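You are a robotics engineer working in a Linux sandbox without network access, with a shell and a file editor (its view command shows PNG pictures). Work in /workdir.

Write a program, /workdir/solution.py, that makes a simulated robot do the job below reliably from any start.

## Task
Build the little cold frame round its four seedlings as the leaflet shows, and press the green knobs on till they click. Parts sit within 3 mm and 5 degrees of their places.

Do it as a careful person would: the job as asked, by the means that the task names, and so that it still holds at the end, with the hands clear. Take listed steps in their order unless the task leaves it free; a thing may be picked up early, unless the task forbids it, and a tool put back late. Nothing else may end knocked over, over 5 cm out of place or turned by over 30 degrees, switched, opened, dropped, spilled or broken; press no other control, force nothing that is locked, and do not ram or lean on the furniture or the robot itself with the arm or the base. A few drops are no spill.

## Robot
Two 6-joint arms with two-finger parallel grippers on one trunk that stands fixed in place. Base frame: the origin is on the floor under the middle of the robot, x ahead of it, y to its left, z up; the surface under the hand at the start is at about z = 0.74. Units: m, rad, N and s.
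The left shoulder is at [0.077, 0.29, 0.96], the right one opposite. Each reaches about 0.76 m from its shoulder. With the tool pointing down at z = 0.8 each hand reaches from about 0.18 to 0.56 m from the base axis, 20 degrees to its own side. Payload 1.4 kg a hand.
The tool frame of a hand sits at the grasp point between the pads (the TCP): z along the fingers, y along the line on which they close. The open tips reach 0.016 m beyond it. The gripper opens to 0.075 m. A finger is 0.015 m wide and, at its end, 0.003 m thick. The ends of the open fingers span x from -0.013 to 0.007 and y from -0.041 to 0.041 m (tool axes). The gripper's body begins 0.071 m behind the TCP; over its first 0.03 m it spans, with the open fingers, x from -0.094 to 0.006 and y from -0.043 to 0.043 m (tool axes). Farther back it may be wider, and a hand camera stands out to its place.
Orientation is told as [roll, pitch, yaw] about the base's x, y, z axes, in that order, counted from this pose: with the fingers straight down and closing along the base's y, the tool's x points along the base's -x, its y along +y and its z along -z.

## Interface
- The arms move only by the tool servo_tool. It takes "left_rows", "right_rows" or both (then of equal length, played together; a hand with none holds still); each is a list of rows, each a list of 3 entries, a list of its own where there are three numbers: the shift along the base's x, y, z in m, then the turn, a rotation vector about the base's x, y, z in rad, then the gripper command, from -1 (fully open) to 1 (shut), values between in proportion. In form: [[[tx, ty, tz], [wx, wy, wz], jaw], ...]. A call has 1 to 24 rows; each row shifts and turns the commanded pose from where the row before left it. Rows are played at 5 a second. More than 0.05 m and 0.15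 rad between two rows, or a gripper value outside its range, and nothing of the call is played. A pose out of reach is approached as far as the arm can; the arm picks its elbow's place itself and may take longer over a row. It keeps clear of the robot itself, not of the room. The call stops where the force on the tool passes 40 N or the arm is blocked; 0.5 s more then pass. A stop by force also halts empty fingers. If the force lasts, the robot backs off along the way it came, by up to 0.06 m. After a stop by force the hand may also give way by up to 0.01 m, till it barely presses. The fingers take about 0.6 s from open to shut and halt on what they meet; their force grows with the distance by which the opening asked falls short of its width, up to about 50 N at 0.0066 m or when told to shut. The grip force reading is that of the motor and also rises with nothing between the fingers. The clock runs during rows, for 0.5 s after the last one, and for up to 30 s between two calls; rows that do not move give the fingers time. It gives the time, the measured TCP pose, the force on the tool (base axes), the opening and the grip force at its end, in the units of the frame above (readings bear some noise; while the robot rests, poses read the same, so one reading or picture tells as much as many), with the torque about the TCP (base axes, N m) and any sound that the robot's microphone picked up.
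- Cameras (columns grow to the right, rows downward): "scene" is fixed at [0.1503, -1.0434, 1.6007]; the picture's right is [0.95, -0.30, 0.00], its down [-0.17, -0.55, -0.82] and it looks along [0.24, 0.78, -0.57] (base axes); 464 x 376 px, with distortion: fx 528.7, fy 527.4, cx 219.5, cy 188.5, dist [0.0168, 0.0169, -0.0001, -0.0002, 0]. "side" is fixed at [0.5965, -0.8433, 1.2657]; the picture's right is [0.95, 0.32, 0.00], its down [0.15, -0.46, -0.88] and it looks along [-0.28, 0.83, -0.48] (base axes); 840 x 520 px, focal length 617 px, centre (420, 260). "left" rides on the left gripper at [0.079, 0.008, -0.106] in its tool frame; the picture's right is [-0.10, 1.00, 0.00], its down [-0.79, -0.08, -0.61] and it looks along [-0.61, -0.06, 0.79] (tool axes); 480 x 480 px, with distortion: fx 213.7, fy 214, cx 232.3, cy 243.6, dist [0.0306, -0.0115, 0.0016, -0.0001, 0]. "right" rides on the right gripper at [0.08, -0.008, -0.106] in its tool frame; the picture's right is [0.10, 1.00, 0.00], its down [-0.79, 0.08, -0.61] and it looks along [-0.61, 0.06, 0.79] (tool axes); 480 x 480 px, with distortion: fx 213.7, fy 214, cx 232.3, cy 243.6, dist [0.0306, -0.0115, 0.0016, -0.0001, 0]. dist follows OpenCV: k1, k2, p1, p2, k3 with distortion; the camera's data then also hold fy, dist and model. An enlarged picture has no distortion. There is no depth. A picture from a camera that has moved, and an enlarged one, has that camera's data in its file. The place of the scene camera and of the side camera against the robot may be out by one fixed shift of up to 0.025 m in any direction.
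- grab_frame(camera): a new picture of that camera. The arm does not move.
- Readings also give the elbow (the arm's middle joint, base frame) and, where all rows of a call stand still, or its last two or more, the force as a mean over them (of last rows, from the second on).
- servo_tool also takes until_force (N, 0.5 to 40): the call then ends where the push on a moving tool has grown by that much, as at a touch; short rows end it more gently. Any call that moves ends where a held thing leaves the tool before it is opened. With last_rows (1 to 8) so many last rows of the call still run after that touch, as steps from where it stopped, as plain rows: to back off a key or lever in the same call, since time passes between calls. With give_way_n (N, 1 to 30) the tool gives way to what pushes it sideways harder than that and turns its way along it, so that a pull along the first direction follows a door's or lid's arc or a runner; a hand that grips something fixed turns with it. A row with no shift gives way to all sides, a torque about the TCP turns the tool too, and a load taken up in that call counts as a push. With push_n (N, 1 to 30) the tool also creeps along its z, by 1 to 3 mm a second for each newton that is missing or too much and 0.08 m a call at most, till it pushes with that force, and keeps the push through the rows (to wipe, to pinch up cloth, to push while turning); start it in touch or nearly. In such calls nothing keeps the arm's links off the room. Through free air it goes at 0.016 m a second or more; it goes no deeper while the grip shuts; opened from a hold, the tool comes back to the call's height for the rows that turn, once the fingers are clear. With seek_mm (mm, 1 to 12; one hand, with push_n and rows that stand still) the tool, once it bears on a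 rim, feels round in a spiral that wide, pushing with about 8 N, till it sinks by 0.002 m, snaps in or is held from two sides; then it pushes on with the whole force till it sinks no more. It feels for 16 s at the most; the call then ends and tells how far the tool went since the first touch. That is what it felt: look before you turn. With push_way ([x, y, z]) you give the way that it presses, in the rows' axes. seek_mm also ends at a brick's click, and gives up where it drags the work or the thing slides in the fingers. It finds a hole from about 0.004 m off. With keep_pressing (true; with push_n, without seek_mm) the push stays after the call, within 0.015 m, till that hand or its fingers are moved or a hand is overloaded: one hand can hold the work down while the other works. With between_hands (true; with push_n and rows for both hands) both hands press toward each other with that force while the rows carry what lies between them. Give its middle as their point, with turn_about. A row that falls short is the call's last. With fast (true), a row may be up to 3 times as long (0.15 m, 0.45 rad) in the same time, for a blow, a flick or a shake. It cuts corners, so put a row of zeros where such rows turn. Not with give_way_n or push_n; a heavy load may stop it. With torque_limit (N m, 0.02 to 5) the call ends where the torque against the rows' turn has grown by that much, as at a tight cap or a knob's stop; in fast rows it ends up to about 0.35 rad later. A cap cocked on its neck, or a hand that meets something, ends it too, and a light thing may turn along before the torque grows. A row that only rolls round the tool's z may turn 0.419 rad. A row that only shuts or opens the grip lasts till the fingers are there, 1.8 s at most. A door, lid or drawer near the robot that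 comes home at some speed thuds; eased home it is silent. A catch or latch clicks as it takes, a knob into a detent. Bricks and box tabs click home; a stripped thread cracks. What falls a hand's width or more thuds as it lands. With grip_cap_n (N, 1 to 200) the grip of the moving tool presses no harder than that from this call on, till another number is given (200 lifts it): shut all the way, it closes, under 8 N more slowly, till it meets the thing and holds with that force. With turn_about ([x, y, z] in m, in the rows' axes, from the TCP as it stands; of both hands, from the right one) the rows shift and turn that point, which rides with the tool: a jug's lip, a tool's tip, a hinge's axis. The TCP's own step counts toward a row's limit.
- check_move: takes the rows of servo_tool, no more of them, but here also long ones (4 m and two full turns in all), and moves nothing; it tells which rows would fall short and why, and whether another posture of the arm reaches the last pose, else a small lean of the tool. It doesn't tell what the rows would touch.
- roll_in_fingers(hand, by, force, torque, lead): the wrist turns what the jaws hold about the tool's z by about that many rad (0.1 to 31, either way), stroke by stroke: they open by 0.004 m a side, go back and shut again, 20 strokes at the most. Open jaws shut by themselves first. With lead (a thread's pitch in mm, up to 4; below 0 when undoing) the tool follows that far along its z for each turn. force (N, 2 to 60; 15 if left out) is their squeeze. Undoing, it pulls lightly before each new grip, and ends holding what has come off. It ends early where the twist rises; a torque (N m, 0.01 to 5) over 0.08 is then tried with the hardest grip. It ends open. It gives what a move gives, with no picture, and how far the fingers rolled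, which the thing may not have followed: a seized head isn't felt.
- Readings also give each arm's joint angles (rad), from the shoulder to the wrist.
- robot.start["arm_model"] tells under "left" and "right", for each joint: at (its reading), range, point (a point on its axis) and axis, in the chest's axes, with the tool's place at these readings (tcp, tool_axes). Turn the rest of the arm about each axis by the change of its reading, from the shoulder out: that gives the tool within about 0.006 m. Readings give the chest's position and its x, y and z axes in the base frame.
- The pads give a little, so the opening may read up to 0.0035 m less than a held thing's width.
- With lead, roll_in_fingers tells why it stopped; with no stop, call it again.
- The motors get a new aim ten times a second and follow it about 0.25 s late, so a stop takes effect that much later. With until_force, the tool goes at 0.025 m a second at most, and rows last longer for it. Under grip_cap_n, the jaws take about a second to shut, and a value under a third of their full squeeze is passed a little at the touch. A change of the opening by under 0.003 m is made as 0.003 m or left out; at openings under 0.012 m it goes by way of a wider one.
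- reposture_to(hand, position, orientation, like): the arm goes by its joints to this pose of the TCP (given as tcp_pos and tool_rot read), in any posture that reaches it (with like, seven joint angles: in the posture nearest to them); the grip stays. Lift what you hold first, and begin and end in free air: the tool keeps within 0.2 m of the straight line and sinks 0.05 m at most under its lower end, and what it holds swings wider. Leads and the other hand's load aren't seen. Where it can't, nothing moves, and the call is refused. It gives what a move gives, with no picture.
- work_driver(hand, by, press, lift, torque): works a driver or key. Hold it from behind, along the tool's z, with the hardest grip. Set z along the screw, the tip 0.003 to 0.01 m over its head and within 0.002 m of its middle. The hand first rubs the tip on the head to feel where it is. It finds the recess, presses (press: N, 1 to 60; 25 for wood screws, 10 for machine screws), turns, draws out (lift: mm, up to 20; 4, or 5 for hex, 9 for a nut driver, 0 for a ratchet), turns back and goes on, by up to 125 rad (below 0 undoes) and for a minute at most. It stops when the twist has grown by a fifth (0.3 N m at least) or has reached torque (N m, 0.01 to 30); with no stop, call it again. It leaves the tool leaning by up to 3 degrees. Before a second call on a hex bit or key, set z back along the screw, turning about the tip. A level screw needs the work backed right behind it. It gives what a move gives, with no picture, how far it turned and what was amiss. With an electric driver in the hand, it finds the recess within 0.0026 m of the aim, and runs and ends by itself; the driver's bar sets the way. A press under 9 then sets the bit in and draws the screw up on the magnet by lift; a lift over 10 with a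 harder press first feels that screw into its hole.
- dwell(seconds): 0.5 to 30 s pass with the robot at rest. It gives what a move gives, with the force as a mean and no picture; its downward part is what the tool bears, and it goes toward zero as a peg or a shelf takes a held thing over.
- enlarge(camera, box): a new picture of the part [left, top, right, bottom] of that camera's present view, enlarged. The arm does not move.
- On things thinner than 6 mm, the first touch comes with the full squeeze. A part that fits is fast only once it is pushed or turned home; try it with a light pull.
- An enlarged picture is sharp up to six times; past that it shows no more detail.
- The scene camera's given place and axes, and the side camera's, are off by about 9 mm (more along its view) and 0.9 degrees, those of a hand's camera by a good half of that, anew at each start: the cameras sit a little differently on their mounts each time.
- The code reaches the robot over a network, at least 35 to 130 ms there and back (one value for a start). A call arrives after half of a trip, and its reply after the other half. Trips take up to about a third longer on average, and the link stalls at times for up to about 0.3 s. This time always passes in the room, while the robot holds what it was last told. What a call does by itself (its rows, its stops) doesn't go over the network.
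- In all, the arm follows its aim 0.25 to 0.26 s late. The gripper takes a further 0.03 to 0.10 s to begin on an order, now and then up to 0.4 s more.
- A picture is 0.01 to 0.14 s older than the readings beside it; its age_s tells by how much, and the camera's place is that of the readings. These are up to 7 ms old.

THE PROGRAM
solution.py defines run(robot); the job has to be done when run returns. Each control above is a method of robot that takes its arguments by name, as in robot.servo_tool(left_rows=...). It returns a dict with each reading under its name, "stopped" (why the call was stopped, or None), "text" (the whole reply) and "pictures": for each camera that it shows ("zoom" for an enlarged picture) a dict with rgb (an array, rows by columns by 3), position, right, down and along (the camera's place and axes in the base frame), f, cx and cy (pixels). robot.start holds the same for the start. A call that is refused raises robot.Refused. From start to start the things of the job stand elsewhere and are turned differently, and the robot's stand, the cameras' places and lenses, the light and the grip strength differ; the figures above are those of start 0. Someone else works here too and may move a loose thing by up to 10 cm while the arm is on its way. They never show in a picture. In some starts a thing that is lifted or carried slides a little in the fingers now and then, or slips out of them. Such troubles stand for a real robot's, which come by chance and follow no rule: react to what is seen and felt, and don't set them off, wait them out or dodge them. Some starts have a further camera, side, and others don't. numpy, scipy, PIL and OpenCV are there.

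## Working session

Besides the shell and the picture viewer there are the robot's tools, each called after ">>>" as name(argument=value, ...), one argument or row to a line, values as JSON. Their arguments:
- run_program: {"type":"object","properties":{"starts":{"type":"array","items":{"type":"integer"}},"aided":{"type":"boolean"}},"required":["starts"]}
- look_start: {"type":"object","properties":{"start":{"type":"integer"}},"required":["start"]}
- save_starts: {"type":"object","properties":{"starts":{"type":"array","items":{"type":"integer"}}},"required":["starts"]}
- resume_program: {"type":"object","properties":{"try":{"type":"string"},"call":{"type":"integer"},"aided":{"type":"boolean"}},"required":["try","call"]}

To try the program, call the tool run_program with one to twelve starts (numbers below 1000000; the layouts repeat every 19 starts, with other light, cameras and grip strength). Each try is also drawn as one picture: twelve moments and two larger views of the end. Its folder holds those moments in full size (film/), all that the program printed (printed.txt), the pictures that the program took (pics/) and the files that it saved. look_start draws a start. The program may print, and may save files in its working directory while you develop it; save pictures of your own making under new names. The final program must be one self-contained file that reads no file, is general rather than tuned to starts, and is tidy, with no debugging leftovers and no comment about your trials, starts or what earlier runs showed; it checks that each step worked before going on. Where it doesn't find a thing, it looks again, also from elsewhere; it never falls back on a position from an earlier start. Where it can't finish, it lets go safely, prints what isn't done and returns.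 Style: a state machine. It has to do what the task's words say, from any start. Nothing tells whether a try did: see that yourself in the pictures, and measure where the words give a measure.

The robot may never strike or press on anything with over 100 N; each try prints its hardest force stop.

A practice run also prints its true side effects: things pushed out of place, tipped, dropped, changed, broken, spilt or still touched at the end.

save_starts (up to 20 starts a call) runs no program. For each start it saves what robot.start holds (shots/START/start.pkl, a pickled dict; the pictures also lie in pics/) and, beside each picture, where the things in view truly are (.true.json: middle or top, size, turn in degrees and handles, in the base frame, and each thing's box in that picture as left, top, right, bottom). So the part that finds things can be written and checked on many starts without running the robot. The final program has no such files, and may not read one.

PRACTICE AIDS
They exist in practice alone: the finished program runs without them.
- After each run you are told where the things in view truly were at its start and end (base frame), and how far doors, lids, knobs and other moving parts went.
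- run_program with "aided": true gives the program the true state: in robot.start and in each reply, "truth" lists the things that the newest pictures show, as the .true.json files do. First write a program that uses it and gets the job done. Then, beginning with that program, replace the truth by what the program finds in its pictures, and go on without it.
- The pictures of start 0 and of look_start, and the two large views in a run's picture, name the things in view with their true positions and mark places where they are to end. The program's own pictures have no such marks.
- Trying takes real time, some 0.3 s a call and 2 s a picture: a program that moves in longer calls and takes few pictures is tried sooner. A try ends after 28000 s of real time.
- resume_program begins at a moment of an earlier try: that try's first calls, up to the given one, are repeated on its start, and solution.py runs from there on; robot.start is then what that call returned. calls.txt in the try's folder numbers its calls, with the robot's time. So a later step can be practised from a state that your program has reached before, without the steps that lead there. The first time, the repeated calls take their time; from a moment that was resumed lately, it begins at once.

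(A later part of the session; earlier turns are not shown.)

```bash
cd /workdir; cat src/d_arm.py
```

```text
from c_vision import *

# ----------------------------------------------------------------------------
# The arms: kinematics, solids and motion.
# ----------------------------------------------------------------------------

UPPER_ARM, FOREARM, WRIST, ELBOW_BEND = 0.264, 0.2522, 0.0739, 0.2402
FINGER_TIP = shift(0.044, 0, 0.1664)
LOWER = np.array([-2.583, -1.536, 0.035, -1.536, 0.035, -2.059])
UPPER = np.array([3.019, 2.059, 3.054, 1.536, 3.107, 2.059])
DOWN = turn('y', np.pi)
SHOULDER = shift(z=0.96)
OPEN = 0.075
STIFFNESS = np.array([300, 330, 400, 23, 23, 15])

FINGER_SECTIONS = [((-8, 7), 3, 16), ((-23, 8), 5, -2), ((-40, 10), 8, -20), ((-58, 11), 14, -35),
                   ((-92, 13), 18, -49), ((-92, 13), 18, -62)]
FINGER = Shape([np.vstack([grid(x, (0, y), [z]) for x, y, z in pair]) for pair in zip(FINGER_SECTIONS, FINGER_SECTIONS[1:])], spacing=7)
FINGER_EDGES = Shape([block(1, 1, (-61, -60))],
                     [line((5.95, 2.88, 13), (5.9, 5.6, -2), ANY, 1), line((3, 0, 14.2), (-4, 0, 14.2), ANY, 1),
                      line((-7.14, 0, 12), (-17.8, 0, 0), ANY, 1), line((4.55, 1.2, 16), (4.55, 1.9, 16), ANY, 0.15)])
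PALM = Shape([block((-94, 12), 48, (-95, -53)), drum((-190, 31), (-95, 31), x=-44), block((-14, 70), 12, (-112, -100)),
              carry(shift(79, 0, -106) @ turn('y', -0.66), np.vstack([block(12, 20, 12), block((-14, 8), 19, (-27, -12))]))], spacing=14)
HAND_CORNERS = np.vstack(FINGER.solids + PALM.solids)
HAND_CORNERS = HAND_CORNERS[ConvexHull(HAND_CORNERS).vertices]
LINKS = [Shape([block(40, 40, (-40, 300))], spacing=40), Shape([block(42, 36, (-30, 280))], spacing=25),
         Shape([block((-92, 36), 36, (-30, 108))], spacing=20)]


def chain(side, joints):
    """Poses of the upper arm, the forearm, the wrist and the tool. The side is 1 on the right and -1 on the left."""
    q = np.moveaxis(joints, -1, 0)
    upper = shift(0.06, -0.3 * side) @ SHOULDER @ turn('z', side * q[0]) @ shift(0.02) @ turn('y', q[1])
    fore = upper @ shift(z=UPPER_ARM) @ turn('y', q[2] - ELBOW_BEND)
    wrist = fore @ shift(z=FOREARM) @ turn('y', q[3] + ELBOW_BEND)
    return upper, fore, wrist, wrist @ shift(z=WRIST) @ turn('x', side * (q[4] - np.pi / 2)) @ turn('z', side * q[5]) @ FINGER_TIP


def solve(side, tool):
    """Joint angles for a pose of the tool, and by how much the arm could stretch farther."""
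    hand = inverse(shift(0.06, -0.3 * side) @ SHOULDER) @ tool @ inverse(FINGER_TIP)
    swing = np.arctan2(hand[..., 1, 3], hand[..., 0, 3])
    hand = turn('z', -swing) @ hand
    sway, pitch = -np.arcsin(hand[..., 1, 2].clip(-1, 1)), np.arctan2(hand[..., 0, 2], hand[..., 2, 2]) % (2 * np.pi)
    roll = heading(turn('x', -sway) @ turn('y', -pitch) @ hand)
    out, up = hand[..., 0, 3] - 0.02 - WRIST * np.sin(pitch), hand[..., 2, 3] - WRIST * np.cos(pitch)
    span = np.hypot(out, up)
    elbow = np.arccos(((span ** 2 - UPPER_ARM ** 2 - FOREARM ** 2) / (2 * UPPER_ARM * FOREARM)).clip(-1, 1))
    lift = np.arctan2(out, up) - np.arctan2(FOREARM * np.sin(elbow), UPPER_ARM + FOREARM * np.cos(elbow))
    joints = [side * swing, lift, elbow + ELBOW_BEND, pitch - lift - elbow - ELBOW_BEND, side * sway + np.pi / 2, side * roll]
    return np.stack(joints, -1), UPPER_ARM + FOREARM - span


def hand_pose(point, bearing, tilt):
    """The tool at the point, leaning from the vertical so that the fingers point toward the bearing."""
    return shift(*np.moveaxis(np.asarray(point), -1, 0)) @ turn('z', bearing) @ turn('y', -tilt) @ DOWN


def finger_poses(opening):
    return shift(y=opening / 2), shift(y=-opening / 2) @ np.diag([1.0, -1.0, 1.0, 1.0])


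STAND = Thing('stand', np.eye(4), shape=Shape([block((-170, 167), 440, (810, 862)), block((-75, 0), 40, (860, 1600)),
                                               block((10, 122), (245, 355), (860, 1000)),
                                               block((10, 122), (-355, -245), (860, 1000))], spacing=200))

# What the readings leave out: joint offsets, the joints' give under the hand's weight, the seat of the
# camera, a steady shift of the hand, and the tilt of the arm's mount.
OFFSETS, GIVE, CAMERA_SEAT, HAND_SHIFT, ARM_TILT = slice(0, 6), slice(6, 10), slice(10, 16), slice(16, 19), slice(19, 21)
ERROR_SIZES = np.array([0.02, 0.02, 0.02, 0.05, 0.025, 0.035] + [0.012, 0.012, 0.02, 0.04] + [0.004, 0.004, 0.009] + [0.008] * 3
                       + [0.015, 0.007, 0.01] + [0.01, 0.01])
USUAL_GIVE = np.array([0.018, 0.004, 0.03, 0.07])
ELBOW_PLAY = 0.13


def shifted(side, joints, step):
    """The joints with the hand shifted by a small step. A nearly stretched elbow follows only part of the way."""
    moved = solve(side, shift(*step) @ chain(side, joints)[3])[0]
    bending = (moved - joints)[..., 2:3]
    return moved + (bending - bending.clip(-ELBOW_PLAY, ELBOW_PLAY)) * (0, 0.5, -1, 0.5, 0, 0)


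def levers(side, joints):
    """How far the hand's weight hangs out from each of the four joints that bear it."""
    upper, fore, wrist, tool = chain(side, joints)
    weight = (tool @ shift(-0.04, 0, -0.1))[..., :3, 3]
    pivots = [(upper, 1), (fore, 1), (wrist, 1), (wrist @ shift(z=WRIST), 0)]
    return np.stack([np.cross(pose[..., :3, axis], weight - pose[..., :3, 3])[..., 2] * (-1 if axis else -side)
                     for pose, axis in pivots], -1)


class Hand(Node):
    """Where the tool is, and how far it may be off from there: the farther, the more the elbow is stretched."""

    def __init__(self, pose, elbow):
        super().__init__(pose)
        self.doubt = (1 + 2.5 * ramp(elbow, 0.9, 0.45)) * spread(1.5, 1.5, 1.0, 0.3, 0.3, 0.3, about=shift(0.05, 0, -0.1))


class Arm:
    """One arm. Joints and poses are the true ones, as far as the calibration knows, unless named as read.

    The hand is a node at the tool, made anew after each move; views and the held thing ride on it.
    """

    def __init__(self, robot, name):
        self.robot, self.name, self.side = robot, name, 1 if name == 'right' else -1
        self.reading, self.errors = robot.start, np.zeros(len(ERROR_SIZES))
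        self.lens = {key: robot.start['pictures'][name][key] for key in ('f', 'cx', 'cy')}
        self.size = robot.start['pictures'][name]['rgb'].shape[0]
        self.first_joints = self.read_joints()
        self.given_mount = inverse(chain(self.side, self.first_joints)[3]) @ camera_pose(robot.start['pictures'][name])
        self.opening, self.table_colour, self.held, self.heard = self.read('width'), None, None, ''
        self.postures = self.sample_postures()
        self.renew_hand()

    def read(self, key):
        return self.reading[f'{self.name}_{key}']

    def read_joints(self):
        return np.delete(self.read('joint angles'), 2)

    def bend(self, joints, errors):
        sag = levers(self.side, joints) * (USUAL_GIVE + errors[GIVE])
        return errors[OFFSETS] + np.insert(sag, [0, 4], 0, axis=-1)

    def true_joints(self, read_joints, errors):
        joints = shifted(self.side, read_joints, errors[HAND_SHIFT])
        return joints + self.bend(joints, errors)

    @staticmethod
    def seat(errors):
        return SHOULDER @ twist([0, 0, 0, *errors[ARM_TILT], 0]) @ inverse(SHOULDER)

    def tool_at(self, read_joints, errors):
        return self.seat(errors) @ chain(self.side, self.true_joints(read_joints, errors))[3]

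    def mount_at(self, errors):
        return self.given_mount @ twist(errors[CAMERA_SEAT])

    @property
    def joints(self):
        return self.true_joints(self.read_joints(), self.errors)

    @property
    def mount(self):
        return self.mount_at(self.errors)

    def renew_hand(self):
        self.hand = Hand(self.frames(self.joints)[3], self.joints[2])
        if self.held:
            self.held.parent = self.hand

    def frames(self, joints):
        return [self.seat(self.errors) @ pose for pose in chain(self.side, joints)]

    def as_read(self, joints):
        return shifted(self.side, joints - self.bend(joints - self.errors[OFFSETS], self.errors), -self.errors[HAND_SHIFT])

    def slack(self, joints):
        """The least angle left to a joint's stop or to the stretched elbow."""
        aims = np.stack([self.as_read(joints), joints - self.errors[OFFSETS]])
        return np.minimum(np.minimum(aims - LOWER, UPPER - aims).min(-1), (aims[..., 2] - ELBOW_BEND) / 2 - 0.08).min(0)

    def posture(self, tool):
        """Joints for a pose of the tool, and their slack, which is below 0 where the pose is out of reach."""
        joints, spare = solve(self.side, inverse(self.seat(self.errors)) @ tool)
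        return joints, np.where(spare > 0, self.slack(joints), spare - 0.1)

    def sample_postures(self):
        """A stock of postures over the table to choose viewpoints from."""
        draw = np.random.default_rng(0).uniform((-1.2, 0.18, 0.83, -2.1, -0.3, -0.6), (1.4, 0.6, 1.16, 2.1, 0.9, 0.6), (40000, 6))
        swing, radius, height, bearing, tilt, sway = draw.T
        swing = swing * self.side
        points = np.stack([0.06 + radius * np.cos(swing), radius * np.sin(swing) - 0.3 * self.side, height], 1)
        joints, slack = self.posture(hand_pose(points, swing + bearing, tilt) @ turn('x', sway))
        return joints[(slack > 0.12) & (joints[:, 2] > 0.85) & (points[:, 0] > 0.22) & (abs(points[:, 1]) < 0.5)]

    def cameras(self, postures):
        return self.frames(postures)[3] @ self.mount

    def in_sight(self, postures, points):
        """For each posture and point: whether the camera has it clear of the fingers, and how far away it is."""
        cameras = self.cameras(postures)
        pixels = project(self.lens, cameras, points)[0] / self.size
        limit = np.clip(0.42 + 0.9 * (abs(pixels[..., 0] - 0.5) - 0.15), 0.42, 0.6)
        shown = (abs(pixels[..., 0] - 0.5) < 0.46) & (pixels[..., 1] > 0.04) & (pixels[..., 1] < limit)
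        return shown, norm(points - cameras[:, None, :3, 3])

    def parts(self, joints=None, opening=None):
        """The fingers, the palm and the links, as things."""
        *links, tool = self.frames(self.joints if joints is None else joints)
        fingers = finger_poses(max(self.read('width'), self.opening) if opening is None else opening)
        return ([Thing('finger', tool @ pose, shape=FINGER) for pose in fingers] + [Thing('palm', tool, shape=PALM)]
                + [Thing('link', pose, shape=shape) for pose, shape in zip(links, LINKS)])

    def servo(self, rows, **options):
        try:
            self.reading = self.robot.servo_tool(**{f'{self.name}_rows': rows}, **options)
        except self.robot.Refused as refusal:
            return str(refusal)
        self.heard += str(self.reading.get('heard') or '')
        self.renew_hand()
        return self.reading['stopped']

    def play(self, steps, speed=1.0, **options):
        """Plays steps of the commanded pose. Tells why the arm stopped, if it did."""
        jaw = float(np.clip(1 - 2 * self.opening / OPEN, -1, 1))
        rows = []
        for step in steps:
            count = int(max(norm(step[:3]) / 0.049, norm(step[3:]) / 0.147) / speed) + 1
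            rows += [[(step[:3] / count).tolist(), (step[3:] / count).tolist(), jaw]] * count
        for first in range(0, len(rows), 24):
            stop = self.servo(rows[first:first + 24], **options)
            if stop:
                return stop
        return None

    def steps_through(self, postures):
        poses = chain(self.side, self.as_read(np.vstack([self.joints, postures])))[3]
        return step_between(poses[:-1], poses[1:])

    def swing(self, legs):
        """Straight moves of the joints from posture to posture, with a short rest between them. A part is carried gently."""
        stations, postures = [self.joints, *legs], []
        for start, end in zip(stations, stations[1:]):
            path = np.linspace(start, end, 200)
            steps = self.steps_through(path)[1:]
            rows = np.cumsum(np.maximum(norm(steps[:, :3]) / 0.044, norm(steps[:, 3:]) / 0.132))
            cuts = np.searchsorted(rows, np.linspace(0, rows[-1], int(rows[-1]) + 2)[1:-1])
            postures += [*path[cuts + 1], end, end]
        return self.play(self.steps_through(postures[:-1]), 0.5 if self.held else 1.0)

    def glide(self, steps, **options):
        """Straight moves of the hand; each step counts from where it is now."""
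        return self.play(self.steps_through(self.posture(stepped(self.frames(self.joints)[3], steps))[0]), 0.6, **options)

    def bring(self, tool, **options):
        """Takes the hand to a pose near by, sideways before downward, and nudges it till the readings show it there."""
        step = step_between(self.hand.pose, tool)
        goal = stepped(self.frames(self.joints)[3], step)
        stop = self.glide([step * (1, 1, 0, 1, 1, 1), step] if step[2] < -0.01 else [step], **options)
        for _ in range(3):
            step = step_between(self.hand.pose, goal)
            if stop or norm(step * (1, 1, 0.3, 0.06, 0.06, 0.06)) < 0.7 * MM:
                break
            stop = self.glide([step * (0.7, 0.7, 0.4, 0.7, 0.7, 0.7)], **options)
        return stop

    def rise(self, height, **options):
        return self.glide([[0, 0, height, 0, 0, 0]], **options)

    def load(self):
        return self.read('wrist_force')[2]

    def bear(self, force, anchor):
        """Presses straight down with about this force and keeps the hand over the anchor pose.

        Each joint is led by as much as it will give; else the soft wrist would swerve and drag the work along.
        """
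        tool = self.frames(self.joints)[3]
        lifts = (self.frames(self.joints + 1e-4 * np.eye(6))[3][:, 2, 3] - tool[2, 3]) / 1e-4
        lead = np.clip(self.load() - force, -6, 12) * lifts / STIFFNESS
        over = stepped(tool, step_between(tool, anchor) * (0.6, 0.6, 0, 0.6, 0.6, 0.6))
        return self.play([*self.steps_through([self.posture(over)[0] + lead]), *np.zeros((2, 6))], 0.15)

    def snap(self, points, margin):
        """A picture without distortion from the hand's camera, enlarged to the points and a margin in pixels."""
        low, high = np.zeros(2), np.full(2, float(self.size))
        if points is not None:
            pixels = project(self.lens, self.hand.pose @ self.mount, points)[0].clip(0, self.size)
            half = np.clip(np.ptp(pixels, axis=0).max() / 2 + margin, 50, self.size / 2)
            middle = np.clip((pixels.min(0) + pixels.max(0)) / 2, half, self.size - half)
            low, high = middle - half, middle + half
        return self.robot.enlarge(camera=self.name, box=[int(v) for v in (*low, *high)])['pictures']['zoom']

    def grip(self, opening, **options):
        self.opening = opening
        self.play(np.zeros((1, 6)), **options)

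    def room(self, joints, obstacles, table=True):
        """How far the hand, the wrist, the forearm and the held thing keep from the obstacles."""
        parts = self.parts(joints)
        if self.held:
            parts.append(Thing(self.held.kind, parts[2].pose @ self.held.offset))
        return clearance(parts[:3] + parts[4:], obstacles, table)

    def route(self, goal, obstacles, margin=0.015):
        """The shortest chain of straight joint moves to the goal that keeps clear, or None."""
        ends, weights = np.stack([self.joints, goal]), np.array([3, 3, 2, 1.3, 1, 0.7])
        tight = self.room(ends, obstacles)

        def tilt(path):
            return lean(self.frames(path)[3] @ self.held.offset) if self.held else np.zeros(1)

        def clear(path):
            away = norm(self.frames(path)[3][:, None, :3, 3] - self.frames(ends)[3][:, :3, 3])
            needed = np.minimum((tight - 0.002 + 0.2 * (away - 0.015).clip(0, None)).min(1), margin)
            return (self.room(path, obstacles) >= needed) & (tilt(path) < max(25 * DEG, 1.5 * tilt(ends).max()))

        def passable(start, end):
            count = int(norm((end - start) * weights) / 0.1) + 3
            path = np.linspace(start, end, count)
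            return all(clear(path[k::4]).all() for k in (2, 0, 1, 3) if k < count)

        if passable(*ends):
            return [goal]
        random = np.random.default_rng(0)
        lifts = np.array([[0.02], [0.06], [0.12]])
        lifted = np.vstack([*self.posture(shift(z=lifts) @ self.frames(ends)[3])[0], *(ends - lifts[..., None] * (0, 2, 0, 0, 0, 0))])
        for scatter in (0.06, 0.15, 0.3):
            blend = random.uniform(-0.3, 1.3, (150, 1)).clip(0, 1)
            nodes = ends[0] + blend * (ends[1] - ends[0]) + random.normal(0, scatter, (150, 6)) / weights * 2
            nodes[:, 1:3] -= random.uniform(0, 0.25 + scatter, (150, 2)) * (1, 0.5)
            nodes = np.vstack([lifted, nodes])
            nodes = nodes[self.slack(nodes) > 0.02]
            nodes = np.vstack([ends, nodes[clear(nodes)][:60]])
            lengths, checked = norm((nodes[:, None] - nodes) * weights) + 0.5, {(0, 1): False}
            lengths[0, 1] = np.inf
            while len(checked) < 250:
                before = dijkstra(lengths, indices=0, return_predecessors=True)[1]
                order = [1]
                while order[0] > 0:
                    order.insert(0, before[order[0]])
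                if order[0] < 0:
                    break
                for leg in zip(order, order[1:]):
                    if leg not in checked:
                        checked[leg] = passable(*nodes[list(leg)])
                    if not checked[leg]:
                        lengths[leg] = np.inf
                        break
                else:
                    return list(nodes[order[1:]])
        return None
```

```bash
cd /workdir; cat src/e_bench.py
```

```text
from d_arm import *

# ----------------------------------------------------------------------------
# The bench: both arms, the things on the table, and ways to look at them.
# ----------------------------------------------------------------------------

PARKED = np.array([-0.5, 0.0, 1.55, 1.4, np.pi / 2, -0.5])
UNSEEN = Thing('unseen', np.eye(4), shape=Shape([
    block((170, 900), 800, (740, 890)),
    np.vstack([block((520, 900), 800, [740] * 2), block((670, 900), 800, [1000] * 2)])], spacing=400))
FINGER_TIPS = np.array([[0.004, OPEN / 2, 0.012], [0.004, -OPEN / 2, 0.012]])
FOUND, CONFIRMED, PLAIN, CERTAIN = 0.3, 0.45, 0.55, 0.7
ATTITUDES = np.array([turn('z', yaw) @ turn('y', tilt) for tilt in np.arange(0, 181, 20) * DEG
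                      for yaw in np.linspace(0, 2 * np.pi, int(16 * np.sin(tilt)) + 2)[1:]])
MARKS = ('base', 'post', 'frame', 'knob', 'post rack', 'pane rack')
SLIDE_DOUBT = spread(2, 2, yaw=0.7)

# For each kind that stands on the table: how many there are, and the least score of a match.
STOCK = {'leaflet': (1, 0.6), 'frame': (1, 0.7), 'post rack': (1, 0.55), 'pane rack': (1, 0.5),
         'lid': (2, 0.72), 'pot': (4, 0.55), 'knob': (4, 0.3)}


def holder_doubt(thing):
    """How a thing may stand otherwise in its holder, on the table, or where it has fallen."""
    if thing.leans():
        sway = 7 if thing.kind == 'knob' else 2
        return spread(4, 4, 1, sway, sway, 5, about=inverse(thing.pose) @ shift(*thing.middle()))
    if thing.parent is None:
        return spread(4, 4, 0.5, 0.2, 0.2, 3 * bool(thing.shape.symmetry))
    return spread(2.5, 0.4, 0.3, 2, 0.2, 0.4) if 'pane' in thing.kind else spread(0.7, 0.7, 0.4, 0.4, 0.4, 1.5)


def jumps(node, hand=None):
    """The node's offset, and others farther away than a fit reaches: across the table, or between a hand's pads."""
    steps = np.vstack([np.zeros(3), ring(0.01, 0, count=6), ring(0.02, 0, count=6)])
    plane = turn('z', heading((hand or node).pose)) @ turn('x', 90 * DEG * bool(hand))
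    shifted = node.offset @ shift(*(carry(plane, steps) @ node.pose[:3, :3]).T)
    return [*shifted, *turn('y', np.array(either_way(8, 16, 25, 34, 43)[1:] if hand else []) * DEG) @ node.offset]


class Trouble(Exception):
    """A step did not work. It may name a thing whose place is then in doubt."""

    def __init__(self, reason, thing=None):
        super().__init__(reason)
        self.thing = thing


class Bench:
    def __init__(self, robot):
        self.arms = [Arm(robot, 'left'), Arm(robot, 'right')]
        self.things = []
        self.base, self.table = None, None
        self.grooves = collections.defaultdict(float)

    def all(self, kind):
        return [thing for thing in self.things if thing.kind == kind]

    def racks(self):
        return self.all('post rack') + self.all('pane rack')

    def missing(self):
        return [kind for kind, (count, _) in STOCK.items() if len(self.all(kind)) < count]

    def riders(self, node):
        return [thing for thing in self.things if thing.rides_on(node)]

    def other(self, arm):
        return self.arms[arm is self.arms[0]]

    def obstacles(self, arm):
        unseen = [] if self.all('leaflet') and len(self.racks()) == 2 else [UNSEEN]
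        return [thing for thing in self.things if thing is not arm.held] + [STAND] + unseen + self.other(arm).parts()

    # Getting about.

    def travel(self, arm, joints):
        """Takes the arm to the posture. Tells whether there is a way.

        Where there is none, or the robot holds the arm back, the other arm makes room if it can.
        """
        for _ in range(2):
            legs = arm.route(joints, self.obstacles(arm))
            stop = legs and arm.swing(legs)
            if stop:
                raise Trouble(f'the {arm.name} arm was stopped on its way: {stop}')
            if legs and norm((arm.hand.pose - arm.frames(joints)[3])[:3, 3]) < 0.025 or not self.park(self.other(arm)):
                break
        return bool(legs)

    def park(self, arm):
        """Takes an arm that holds nothing out of the way, if it can. Tells whether it moved."""
        legs = not arm.held and abs(arm.joints - PARKED).max() > 0.15 and arm.route(PARKED, self.obstacles(arm))
        return bool(legs) and not arm.swing(legs)

    def park_both(self):
        """The first arm gets a second turn, as the other one may have been in its way."""
        for arm in self.arms + self.arms[:1]:
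            self.park(arm)

    def make_way(self, arm, postures):
        if arm.room(postures, self.other(arm).parts(), table=False).min() < 0.039:
            self.park(self.other(arm))

    def tour(self, arm, postures):
        """Takes the arm to each of the postures that it can get to, always to the nearest one next."""
        left = list(postures)
        while left:
            if self.travel(arm, left.pop(int(np.argmin(norm(np.array(left) - arm.joints))))):
                yield

    # Looking.

    def look(self, arm, points=None, margin=12):
        """A view from the arm's camera, enlarged to the points."""
        parts = arm.parts()[:3] + self.other(arm).parts()
        screens = [carry(part.pose, solid) for part in parts for solid in part.shape.solids[:2 if part is parts[2] else None]]
        view = View(arm.snap(points, margin), arm.mount, arm.hand, screens, arm.table_colour)
        if points is None and arm.table_colour is None:
            view.measure_table()
            arm.table_colour = view.table_colour
        return view

    def clear_ones(self, arm, postures, costs, points=None):
        """The postures in which the arm has room, and from which the other arm leaves the points in view; the cheapest first."""
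        order = np.argsort(costs)[:np.isfinite(costs).sum()]
        screens = [] if points is None else self.other(arm).parts()[2:]
        for first in range(0, min(len(order), 1500), 20):
            batch = order[first:first + 20]
            apart = arm.room(postures[batch], self.other(arm).parts(), table=False) > 0.035
            for k in batch[apart & (arm.room(postures[batch], self.obstacles(arm)) > 0.025)]:
                eye = arm.cameras(postures[k])[:3, 3]
                if sum(screen.hides(points, eye).mean() for screen in screens) < 0.15:
                    yield k

    def first_clear(self, arm, postures, costs):
        for k in self.clear_ones(arm, postures, costs):
            return k
        raise Trouble(f'the {arm.name} arm finds no place to look from')

    def cover(self, arm, points, count):
        """Postures that together show the points from near by, each from several places."""
        postures = arm.postures[arm.frames(arm.postures)[3][:, 2, 3] > 0.98]
        shown, distance = arm.in_sight(postures, points)
        eyes, chosen = arm.cameras(postures)[:, :3, 3], []
        steepness = (eyes[:, 2:] - points[:, 2]) / distance
        worth, need = shown * ramp(distance, 0.8, 0.5) * ramp(steepness, 0.45, 0.8), np.ones(len(points))
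        for _ in range(count):
            fresh = np.all([norm(eyes - eyes[k]) > 0.1 for k in chosen], axis=0)
            chosen.append(self.first_clear(arm, postures, -(worth @ need) * fresh))
            need *= 1 - 0.6 * worth[chosen[-1]]
        return postures[chosen]

    def watch(self, arm, points, elevation, anew=False, past=()):
        """Takes the arm to where it sees the points well, past some things, if it can; with anew, from another direction than now.

        A part in the other hand is watched obliquely to that hand's own view, and past its fingers.
        """
        postures, other = np.vstack([arm.joints, arm.postures]), self.other(arm)
        shown, distance = arm.in_sight(postures, points)
        eyes = arm.cameras(postures)[:, :3, 3]
        sights = unit(eyes - points.mean(0))
        costs = 20 * (1 - shown.mean(1)) + distance.mean(1).clip(0.22, None) / 0.08 + 0.3 * norm(postures - arm.joints)
        costs += ((np.arcsin(sights[:, 2]) - elevation) / (15 * DEG)) ** 2 + 8 * anew * (norm(sights - sights[0]) < 25 * DEG)
        costs += sum(10 * thing.hides(eyes, points.mean(0)) for thing in past)
        costs[0] -= 1.0
        if other.held:
            own_sight = other.cameras(other.joints)[:2, 3] - points.mean(0)[:2]
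            costs += 10 * (abs(unit(sights[:, :2]) @ unit(own_sight)) - 0.4) ** 2
            hidden, fingers = np.ones(len(costs)), other.parts()[:2]
            for k in np.argsort(costs)[:300]:
                eye = eyes[k] + other.held.middle() - points.mean(0)
                places = carry(other.held.pose, edges_toward(other.held, eye)[:, :3])
                hidden[k] = sum(finger.hides(places, eye).mean() for finger in fingers)
            costs += 10 * hidden
        for k in itertools.islice(self.clear_ones(arm, postures, costs, points), 4):
            if k == 0 or self.travel(arm, postures[k]):
                return

    def nearer_arm(self, point):
        return self.arms[int(point[1] < 0)]

    def match(self, views, thing, freedom, holder, sure=0.0):
        """Fits the thing, and the holder with what is fixed to it, to the views. Gives the two matching shares.

        Where a share is less than sure, it tries farther around. A round part has to match far better there, as its lean hardly shows.
        """
        marks = [other for other in self.things if holder and other.rides_on(holder) and other is not thing and other.kind in MARKS]
        hand = thing.parent if thing.parent is not holder else None
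        freedoms = {holder: SLIDE_DOUBT} if holder else {}
        freedoms.update({view.parent: view.parent.doubt for view in views if marks or not hand})
        task = {**freedoms, thing: freedom}, [thing] + marks, views, self.things
        known, holder_known = thing.offset, holder and holder.offset
        shares = fit(*task)
        if min(shares[0], max(shares[1:], default=1)) < sure:
            node = thing if hand else holder or thing
            shares = best_fit(node, jumps(node, hand), *task, max(0.04 if thing.shape.symmetry else 0.18, CONFIRMED - shares[0]))
        share, holder_share = shares[0], max(shares[1:], default=0)
        if holder and max(share, holder_share) < FOUND:
            holder.offset = holder_known
        if share < FOUND:
            thing.offset = known
        elif thing.kind == 'post' and not hand and self.face_post(thing, views):
            raise Trouble('the grooves of a post face another way than they seemed to')
        return share, holder_share

    # Calibration.

    def sight_fingers(self, arm):
        """Where the tips of the open fingers are in the camera's frame, or None."""
        arm.grip(OPEN)
        picture = arm.snap(carry(arm.hand.pose, block((-10, 7), 42, (-15, 16)) * MM), 20)
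        fingers = [Thing('finger', pose, arm.hand, FINGER_EDGES) for pose in finger_poses(OPEN)]
        for depth in (0, 10, -10, 20, -20):
            view = View(picture, arm.mount @ shift(z=depth * MM), arm.hand)
            for size in (1.0, 0.3):
                shares = fit({view: size * spread(4, 4, 4, 0.5, 0.5, 0.5)}, fingers, [view])
            if shares.min() > 0.55:
                return carry(inverse(view.offset), FINGER_TIPS)
        return None

    def sight_base(self, view):
        """The base's pose as a view from an arm that is not yet calibrated has it, or None."""
        found = search(SHAPES['base'], [view], level=TABLE + BOARD * MM, count=1)[0][0]
        for yaw in (0, 90, 12, -12, 45, -45):
            base = Thing('base', found @ turn('z', yaw * DEG))
            ray = unit((inverse(base.pose) @ view.pose)[:3, 3])
            if fit({base: np.c_[spread(8, 8, 8, 3, 3, 4), np.r_[0.03 * ray, 0, 0, 0]]}, [base], [view]) > 0.75:
                fit({base: spread(5, 5, 5, 2, 2, 2)}, [base], [view])
                return base.pose
        return None

    def varied_postures(self, arm, count):
        """Postures that show the whole base and differ as much as they can."""
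        shown, distance = arm.in_sight(arm.postures, self.base.corners())
        steep = arm.cameras(arm.postures)[:, 2, 3] - TABLE > 0.55 * distance.mean(1)
        postures = arm.postures[shown.all(1) & steep & (distance.mean(1) < 0.5)]
        apart, chosen = norm(postures - postures.mean(0)), []
        for _ in range(count):
            chosen.append(postures[self.first_clear(arm, postures, -apart)])
            apart = np.min([norm((postures - joints) * (2, 2, 2, 2, 2, 0.7)) for joints in chosen], axis=0)
        return chosen

    def calibrate(self, sightings, tips):
        """Finds the arms' errors and the base's place. Gives the misfit of each sighting.

        sightings: (arm, read joints, the base in the camera), arm after arm; tips: for each arm, its finger tips in the camera.
        The readings are taken to be nearly right in the posture in which an arm began.
        """
        owners, joints, bases = map(np.array, zip(*sightings))

        def unpack(values):
            errors = dict(zip(self.arms, values[3:].reshape(2, -1) * ERROR_SIZES))
            return shift(*values[:2], TABLE + BOARD * MM) @ turn('z', values[2]), errors

        def misfits(values):
            base, errors = unpack(values)
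            cameras = np.concatenate([arm.tool_at(joints[owners == arm], errors[arm]) @ arm.mount_at(errors[arm]) for arm in self.arms])
            of_base = untwist(inverse(base) @ cameras @ bases) / ([0.8 * MM] * 3 + [0.15 * DEG] * 3)
            of_tips = [(carry(arm.mount_at(errors[arm]), seen) - FINGER_TIPS) / (0.2 * MM) for arm, seen in tips.items()]
            at_first = [(arm.tool_at(arm.first_joints, errors[arm]) - chain(arm.side, arm.first_joints)[3])[:3, 3] / (0.004, 0.007, 0.0015)
                        for arm in self.arms]
            return np.r_[of_base.ravel(), np.ravel(of_tips), np.ravel(at_first), values[3:]]

        start = np.r_[self.base.pose[:2, 3], heading(self.base.pose), np.ravel([arm.errors / ERROR_SIZES for arm in self.arms])]
        solution = least_squares(misfits, start, loss='soft_l1', f_scale=2.5, x_scale='jac')
        self.base.offset, errors = unpack(solution.x)
        for arm in self.arms:
            arm.errors = errors[arm]
            arm.renew_hand()
        return norm(solution.fun[:6 * len(sightings)].reshape(-1, 6))

    # Finding things.

    def spot(self, kind, views):
        """Adds the things of the kind that the views show and that are missing from the known ones."""
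        count, least = STOCK[kind]
        for pose, score in search(SHAPES[kind], views, count=count + 2):
            known = self.all(kind)
            if score > least and len(known) < count and all(norm((pose - thing.pose)[:2, 3]) > 0.025 for thing in known):
                thing = Thing(kind, pose)
                fit({thing: spread(6, 6, yaw=4 * bool(thing.shape.symmetry))}, [thing], views, self.things)
                self.things.append(thing)
                if 'rack' in kind:
                    self.fill_rack(thing)

    def face_post(self, post, views):
        """Turns the post so that its grooves are where the views so far show them. Gives the quarter turns."""
        signs = self.grooves[post] + sum(groove_signs(post, view, self.things) for view in views)
        quarters = int(np.argmax(signs + np.roll(signs, -1)))
        post.offset = post.offset @ turn('z', quarters * 90 * DEG)
        self.grooves[post] = np.roll(signs, -quarters)
        return quarters

    def faces_known(self, post):
        return (self.grooves[post][:2] - self.grooves[post][2:]).min() > 0.8

    def find_again(self, holder, views):
        """Moves the base or a rack to where the views show it."""
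        known = holder.offset
        found = [pose @ turn('z', np.pi * (pose[:2, 0] @ known[:2, 0] < 0)) for pose, _ in search(holder.shape, views, known[2, 3], 3)]
        best_fit(holder, [known] + found, {holder: spread(6, 6, yaw=4)}, [holder], views, self.things, 0.1)

    def outline_table(self):
        """The table reaches at least as far as the things that stand on it."""
        corners = np.vstack([thing.corners() for thing in self.things])
        self.table = ConvexHull(corners[corners[:, 2] < TABLE + 5 * MM, :2]).equations

    def on_table(self, poses, margin=-0.015):
        return (poses[..., :2, 3] @ self.table[:, :2].T + self.table[:, 2]).max(-1) < margin

    def close_views(self, points):
        arm, views = self.nearer_arm(points.mean(0)), []
        for elevation, anew in ((80, False), (45, True)):
            self.watch(arm, points, elevation * DEG, anew, self.riders(self.base))
            views.append(self.look(arm, points, 25))
        return views

    def green_guesses(self, thing, views, others):
        """Near views and poses for a lost pot or knob: every attitude, with its green where no other thing explains it."""
        spots = Spots(thing.kind, views, others)
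        for _ in range(3):
            place, votes = spots.take_best()
            if votes > Spots.LEAST:
                near = self.close_views(place + block(*[thing.shape.radius + 0.03] * 2, 0.02))
                place = Spots(thing.kind, views + near * 3, others).take_best(np.c_[place - 0.05, place + 0.05])[0]
                poses = shift(*place) @ ATTITUDES @ shift(*-Thing(thing.kind, STANDING).mark())
                heights = clearance([Thing(thing.kind, poses)], [])
                if Spots(thing.kind, near).votes(place[None]) > Spots.LEAST:
                    yield near, poses[heights > min(heights.max(), 0) - 0.015]

    def pale_guesses(self, thing, views, others):
        """Near views and poses for a lost part: where it seems to rest on the table, a board or the walls, and tipped from there."""
        levels = TABLE + np.array([0, BOARD, BOARD + POST_HEIGHT + FRAME_HEIGHT]) * MM
        found = [Thing(thing.kind, pose) for rest in RESTS.get(thing.kind, []) for level in levels
                 for pose, score in search(thing.shape, views, level, 10, rest) if score > FOUND and self.on_table(pose, 0.11)]
        found = [guess for guess in found if clearance([guess], others, table=False)[0] > -4 * MM]
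        found.sort(key=lambda guess: -fit({guess: holder_doubt(guess)}, [guess], views, others)[0])
        roll, pitch = grid((0, -12, 12, -25, 25), (0, -12, 12, -25, 25)).T * DEG
        for guess in found[:4]:
            middle = shift(*guess.middle())
            near = self.close_views(guess.middle() + block(*[thing.shape.radius] * 2, 0.02))
            yield near, middle @ turn('x', roll) @ turn('y', pitch) @ inverse(middle) @ guess.pose

    def examine(self, thing, views, poses):
        """Finds out how a part stands or lies, beginning at each of the poses. Tells whether it is there."""
        freedom, thing.parent = spread(6, 6, 6, 8, 8, 8 * bool(thing.shape.symmetry), about=shift(*thing.shape.centre)), None
        best_fit(thing, poses, {thing: freedom, **{view.parent: view.parent.doubt for view in views}}, [thing], views, self.things)
        if (abs(carry(inverse(self.base.pose), thing.middle()[None])[0, :2]) < self.base.shape.skin.max(0)[:2]).all():
            thing.ride(self.base)
        if thing.kind == 'post':
            ends = thing.offset @ [np.eye(4), shift(z=POST_HEIGHT * MM) @ DOWN @ turn('z', 90 * DEG)]
            best_fit(thing, ends, {thing: 0.3 * freedom}, [thing], views, self.things)
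            self.grooves.pop(thing, None)
            self.face_post(thing, views)
        if self.match(views, thing, 0.3 * freedom, thing.parent)[0] < (CONFIRMED if thing.kind in GREENS else PLAIN):
            return False
        if not thing.parent and thing.corners()[:, 2].min() < TABLE + 6 * MM:
            thing.offset = thing.pose if lean(thing.pose) > 4 * DEG else upright(thing.pose, TABLE)
            thing.offset = shift(z=TABLE - thing.corners()[:, 2].min()) @ thing.pose
        return True

    def seek(self, thing, views, others):
        """Looks for a lost part in its holder, and then all over the table. Tells whether it is found."""
        last = thing.offset, thing.parent
        if thing.parent and self.match(self.close_views(thing.corners()), thing, holder_doubt(thing), thing.parent, CERTAIN)[0] > CONFIRMED:
            return True
        guesses = self.green_guesses if thing.kind in GREENS else self.pale_guesses
        if any(self.examine(thing, *guess) for guess in guesses(thing, views, others)):
            return True
        thing.offset, thing.parent = last
        return False

    def fill_rack(self, rack):
        if rack.kind == 'post rack':
            self.things += [Thing('post', shift(0, y * MM, BOARD * MM), rack) for y in POST_HOLES]
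        else:
            self.things += [Thing('long pane' if y > 0 else 'short pane', shift(0, y * MM, SLOT_FLOOR * MM), rack) for y in PANE_SLOTS]

    def check_rack(self, rack):
        """Measures a rack and its parts from near by, from further places where a view leaves doubts."""
        parts = [thing for thing in self.riders(rack) if thing is not rack]
        posts = [part for part in parts if part.kind == 'post']
        points = np.vstack([part.corners() for part in parts + [rack]])
        arm = self.nearer_arm(points.mean(0))
        for elevation in (60, 80, 45):
            self.watch(arm, points[::max(1, len(points) // 30)], elevation * DEG)
            views = [self.look(arm, points, 30)]
            for size in (2.0, 0.5):
                shares = list(fit({rack: size * spread(4, 4, 0.5, yaw=2)}, [rack], views, self.things))
            shares += [fit({part: holder_doubt(part)}, [part], views, self.things)[0] for part in parts]
            for part, share in zip(parts, shares[1:]):
                if part in posts:
                    self.face_post(part, views)
                elif share > FOUND:
                    find_ends(part, holder_doubt(part), views, self.things)
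            if min(shares) > FOUND and all(map(self.faces_known, posts)):
                return
```

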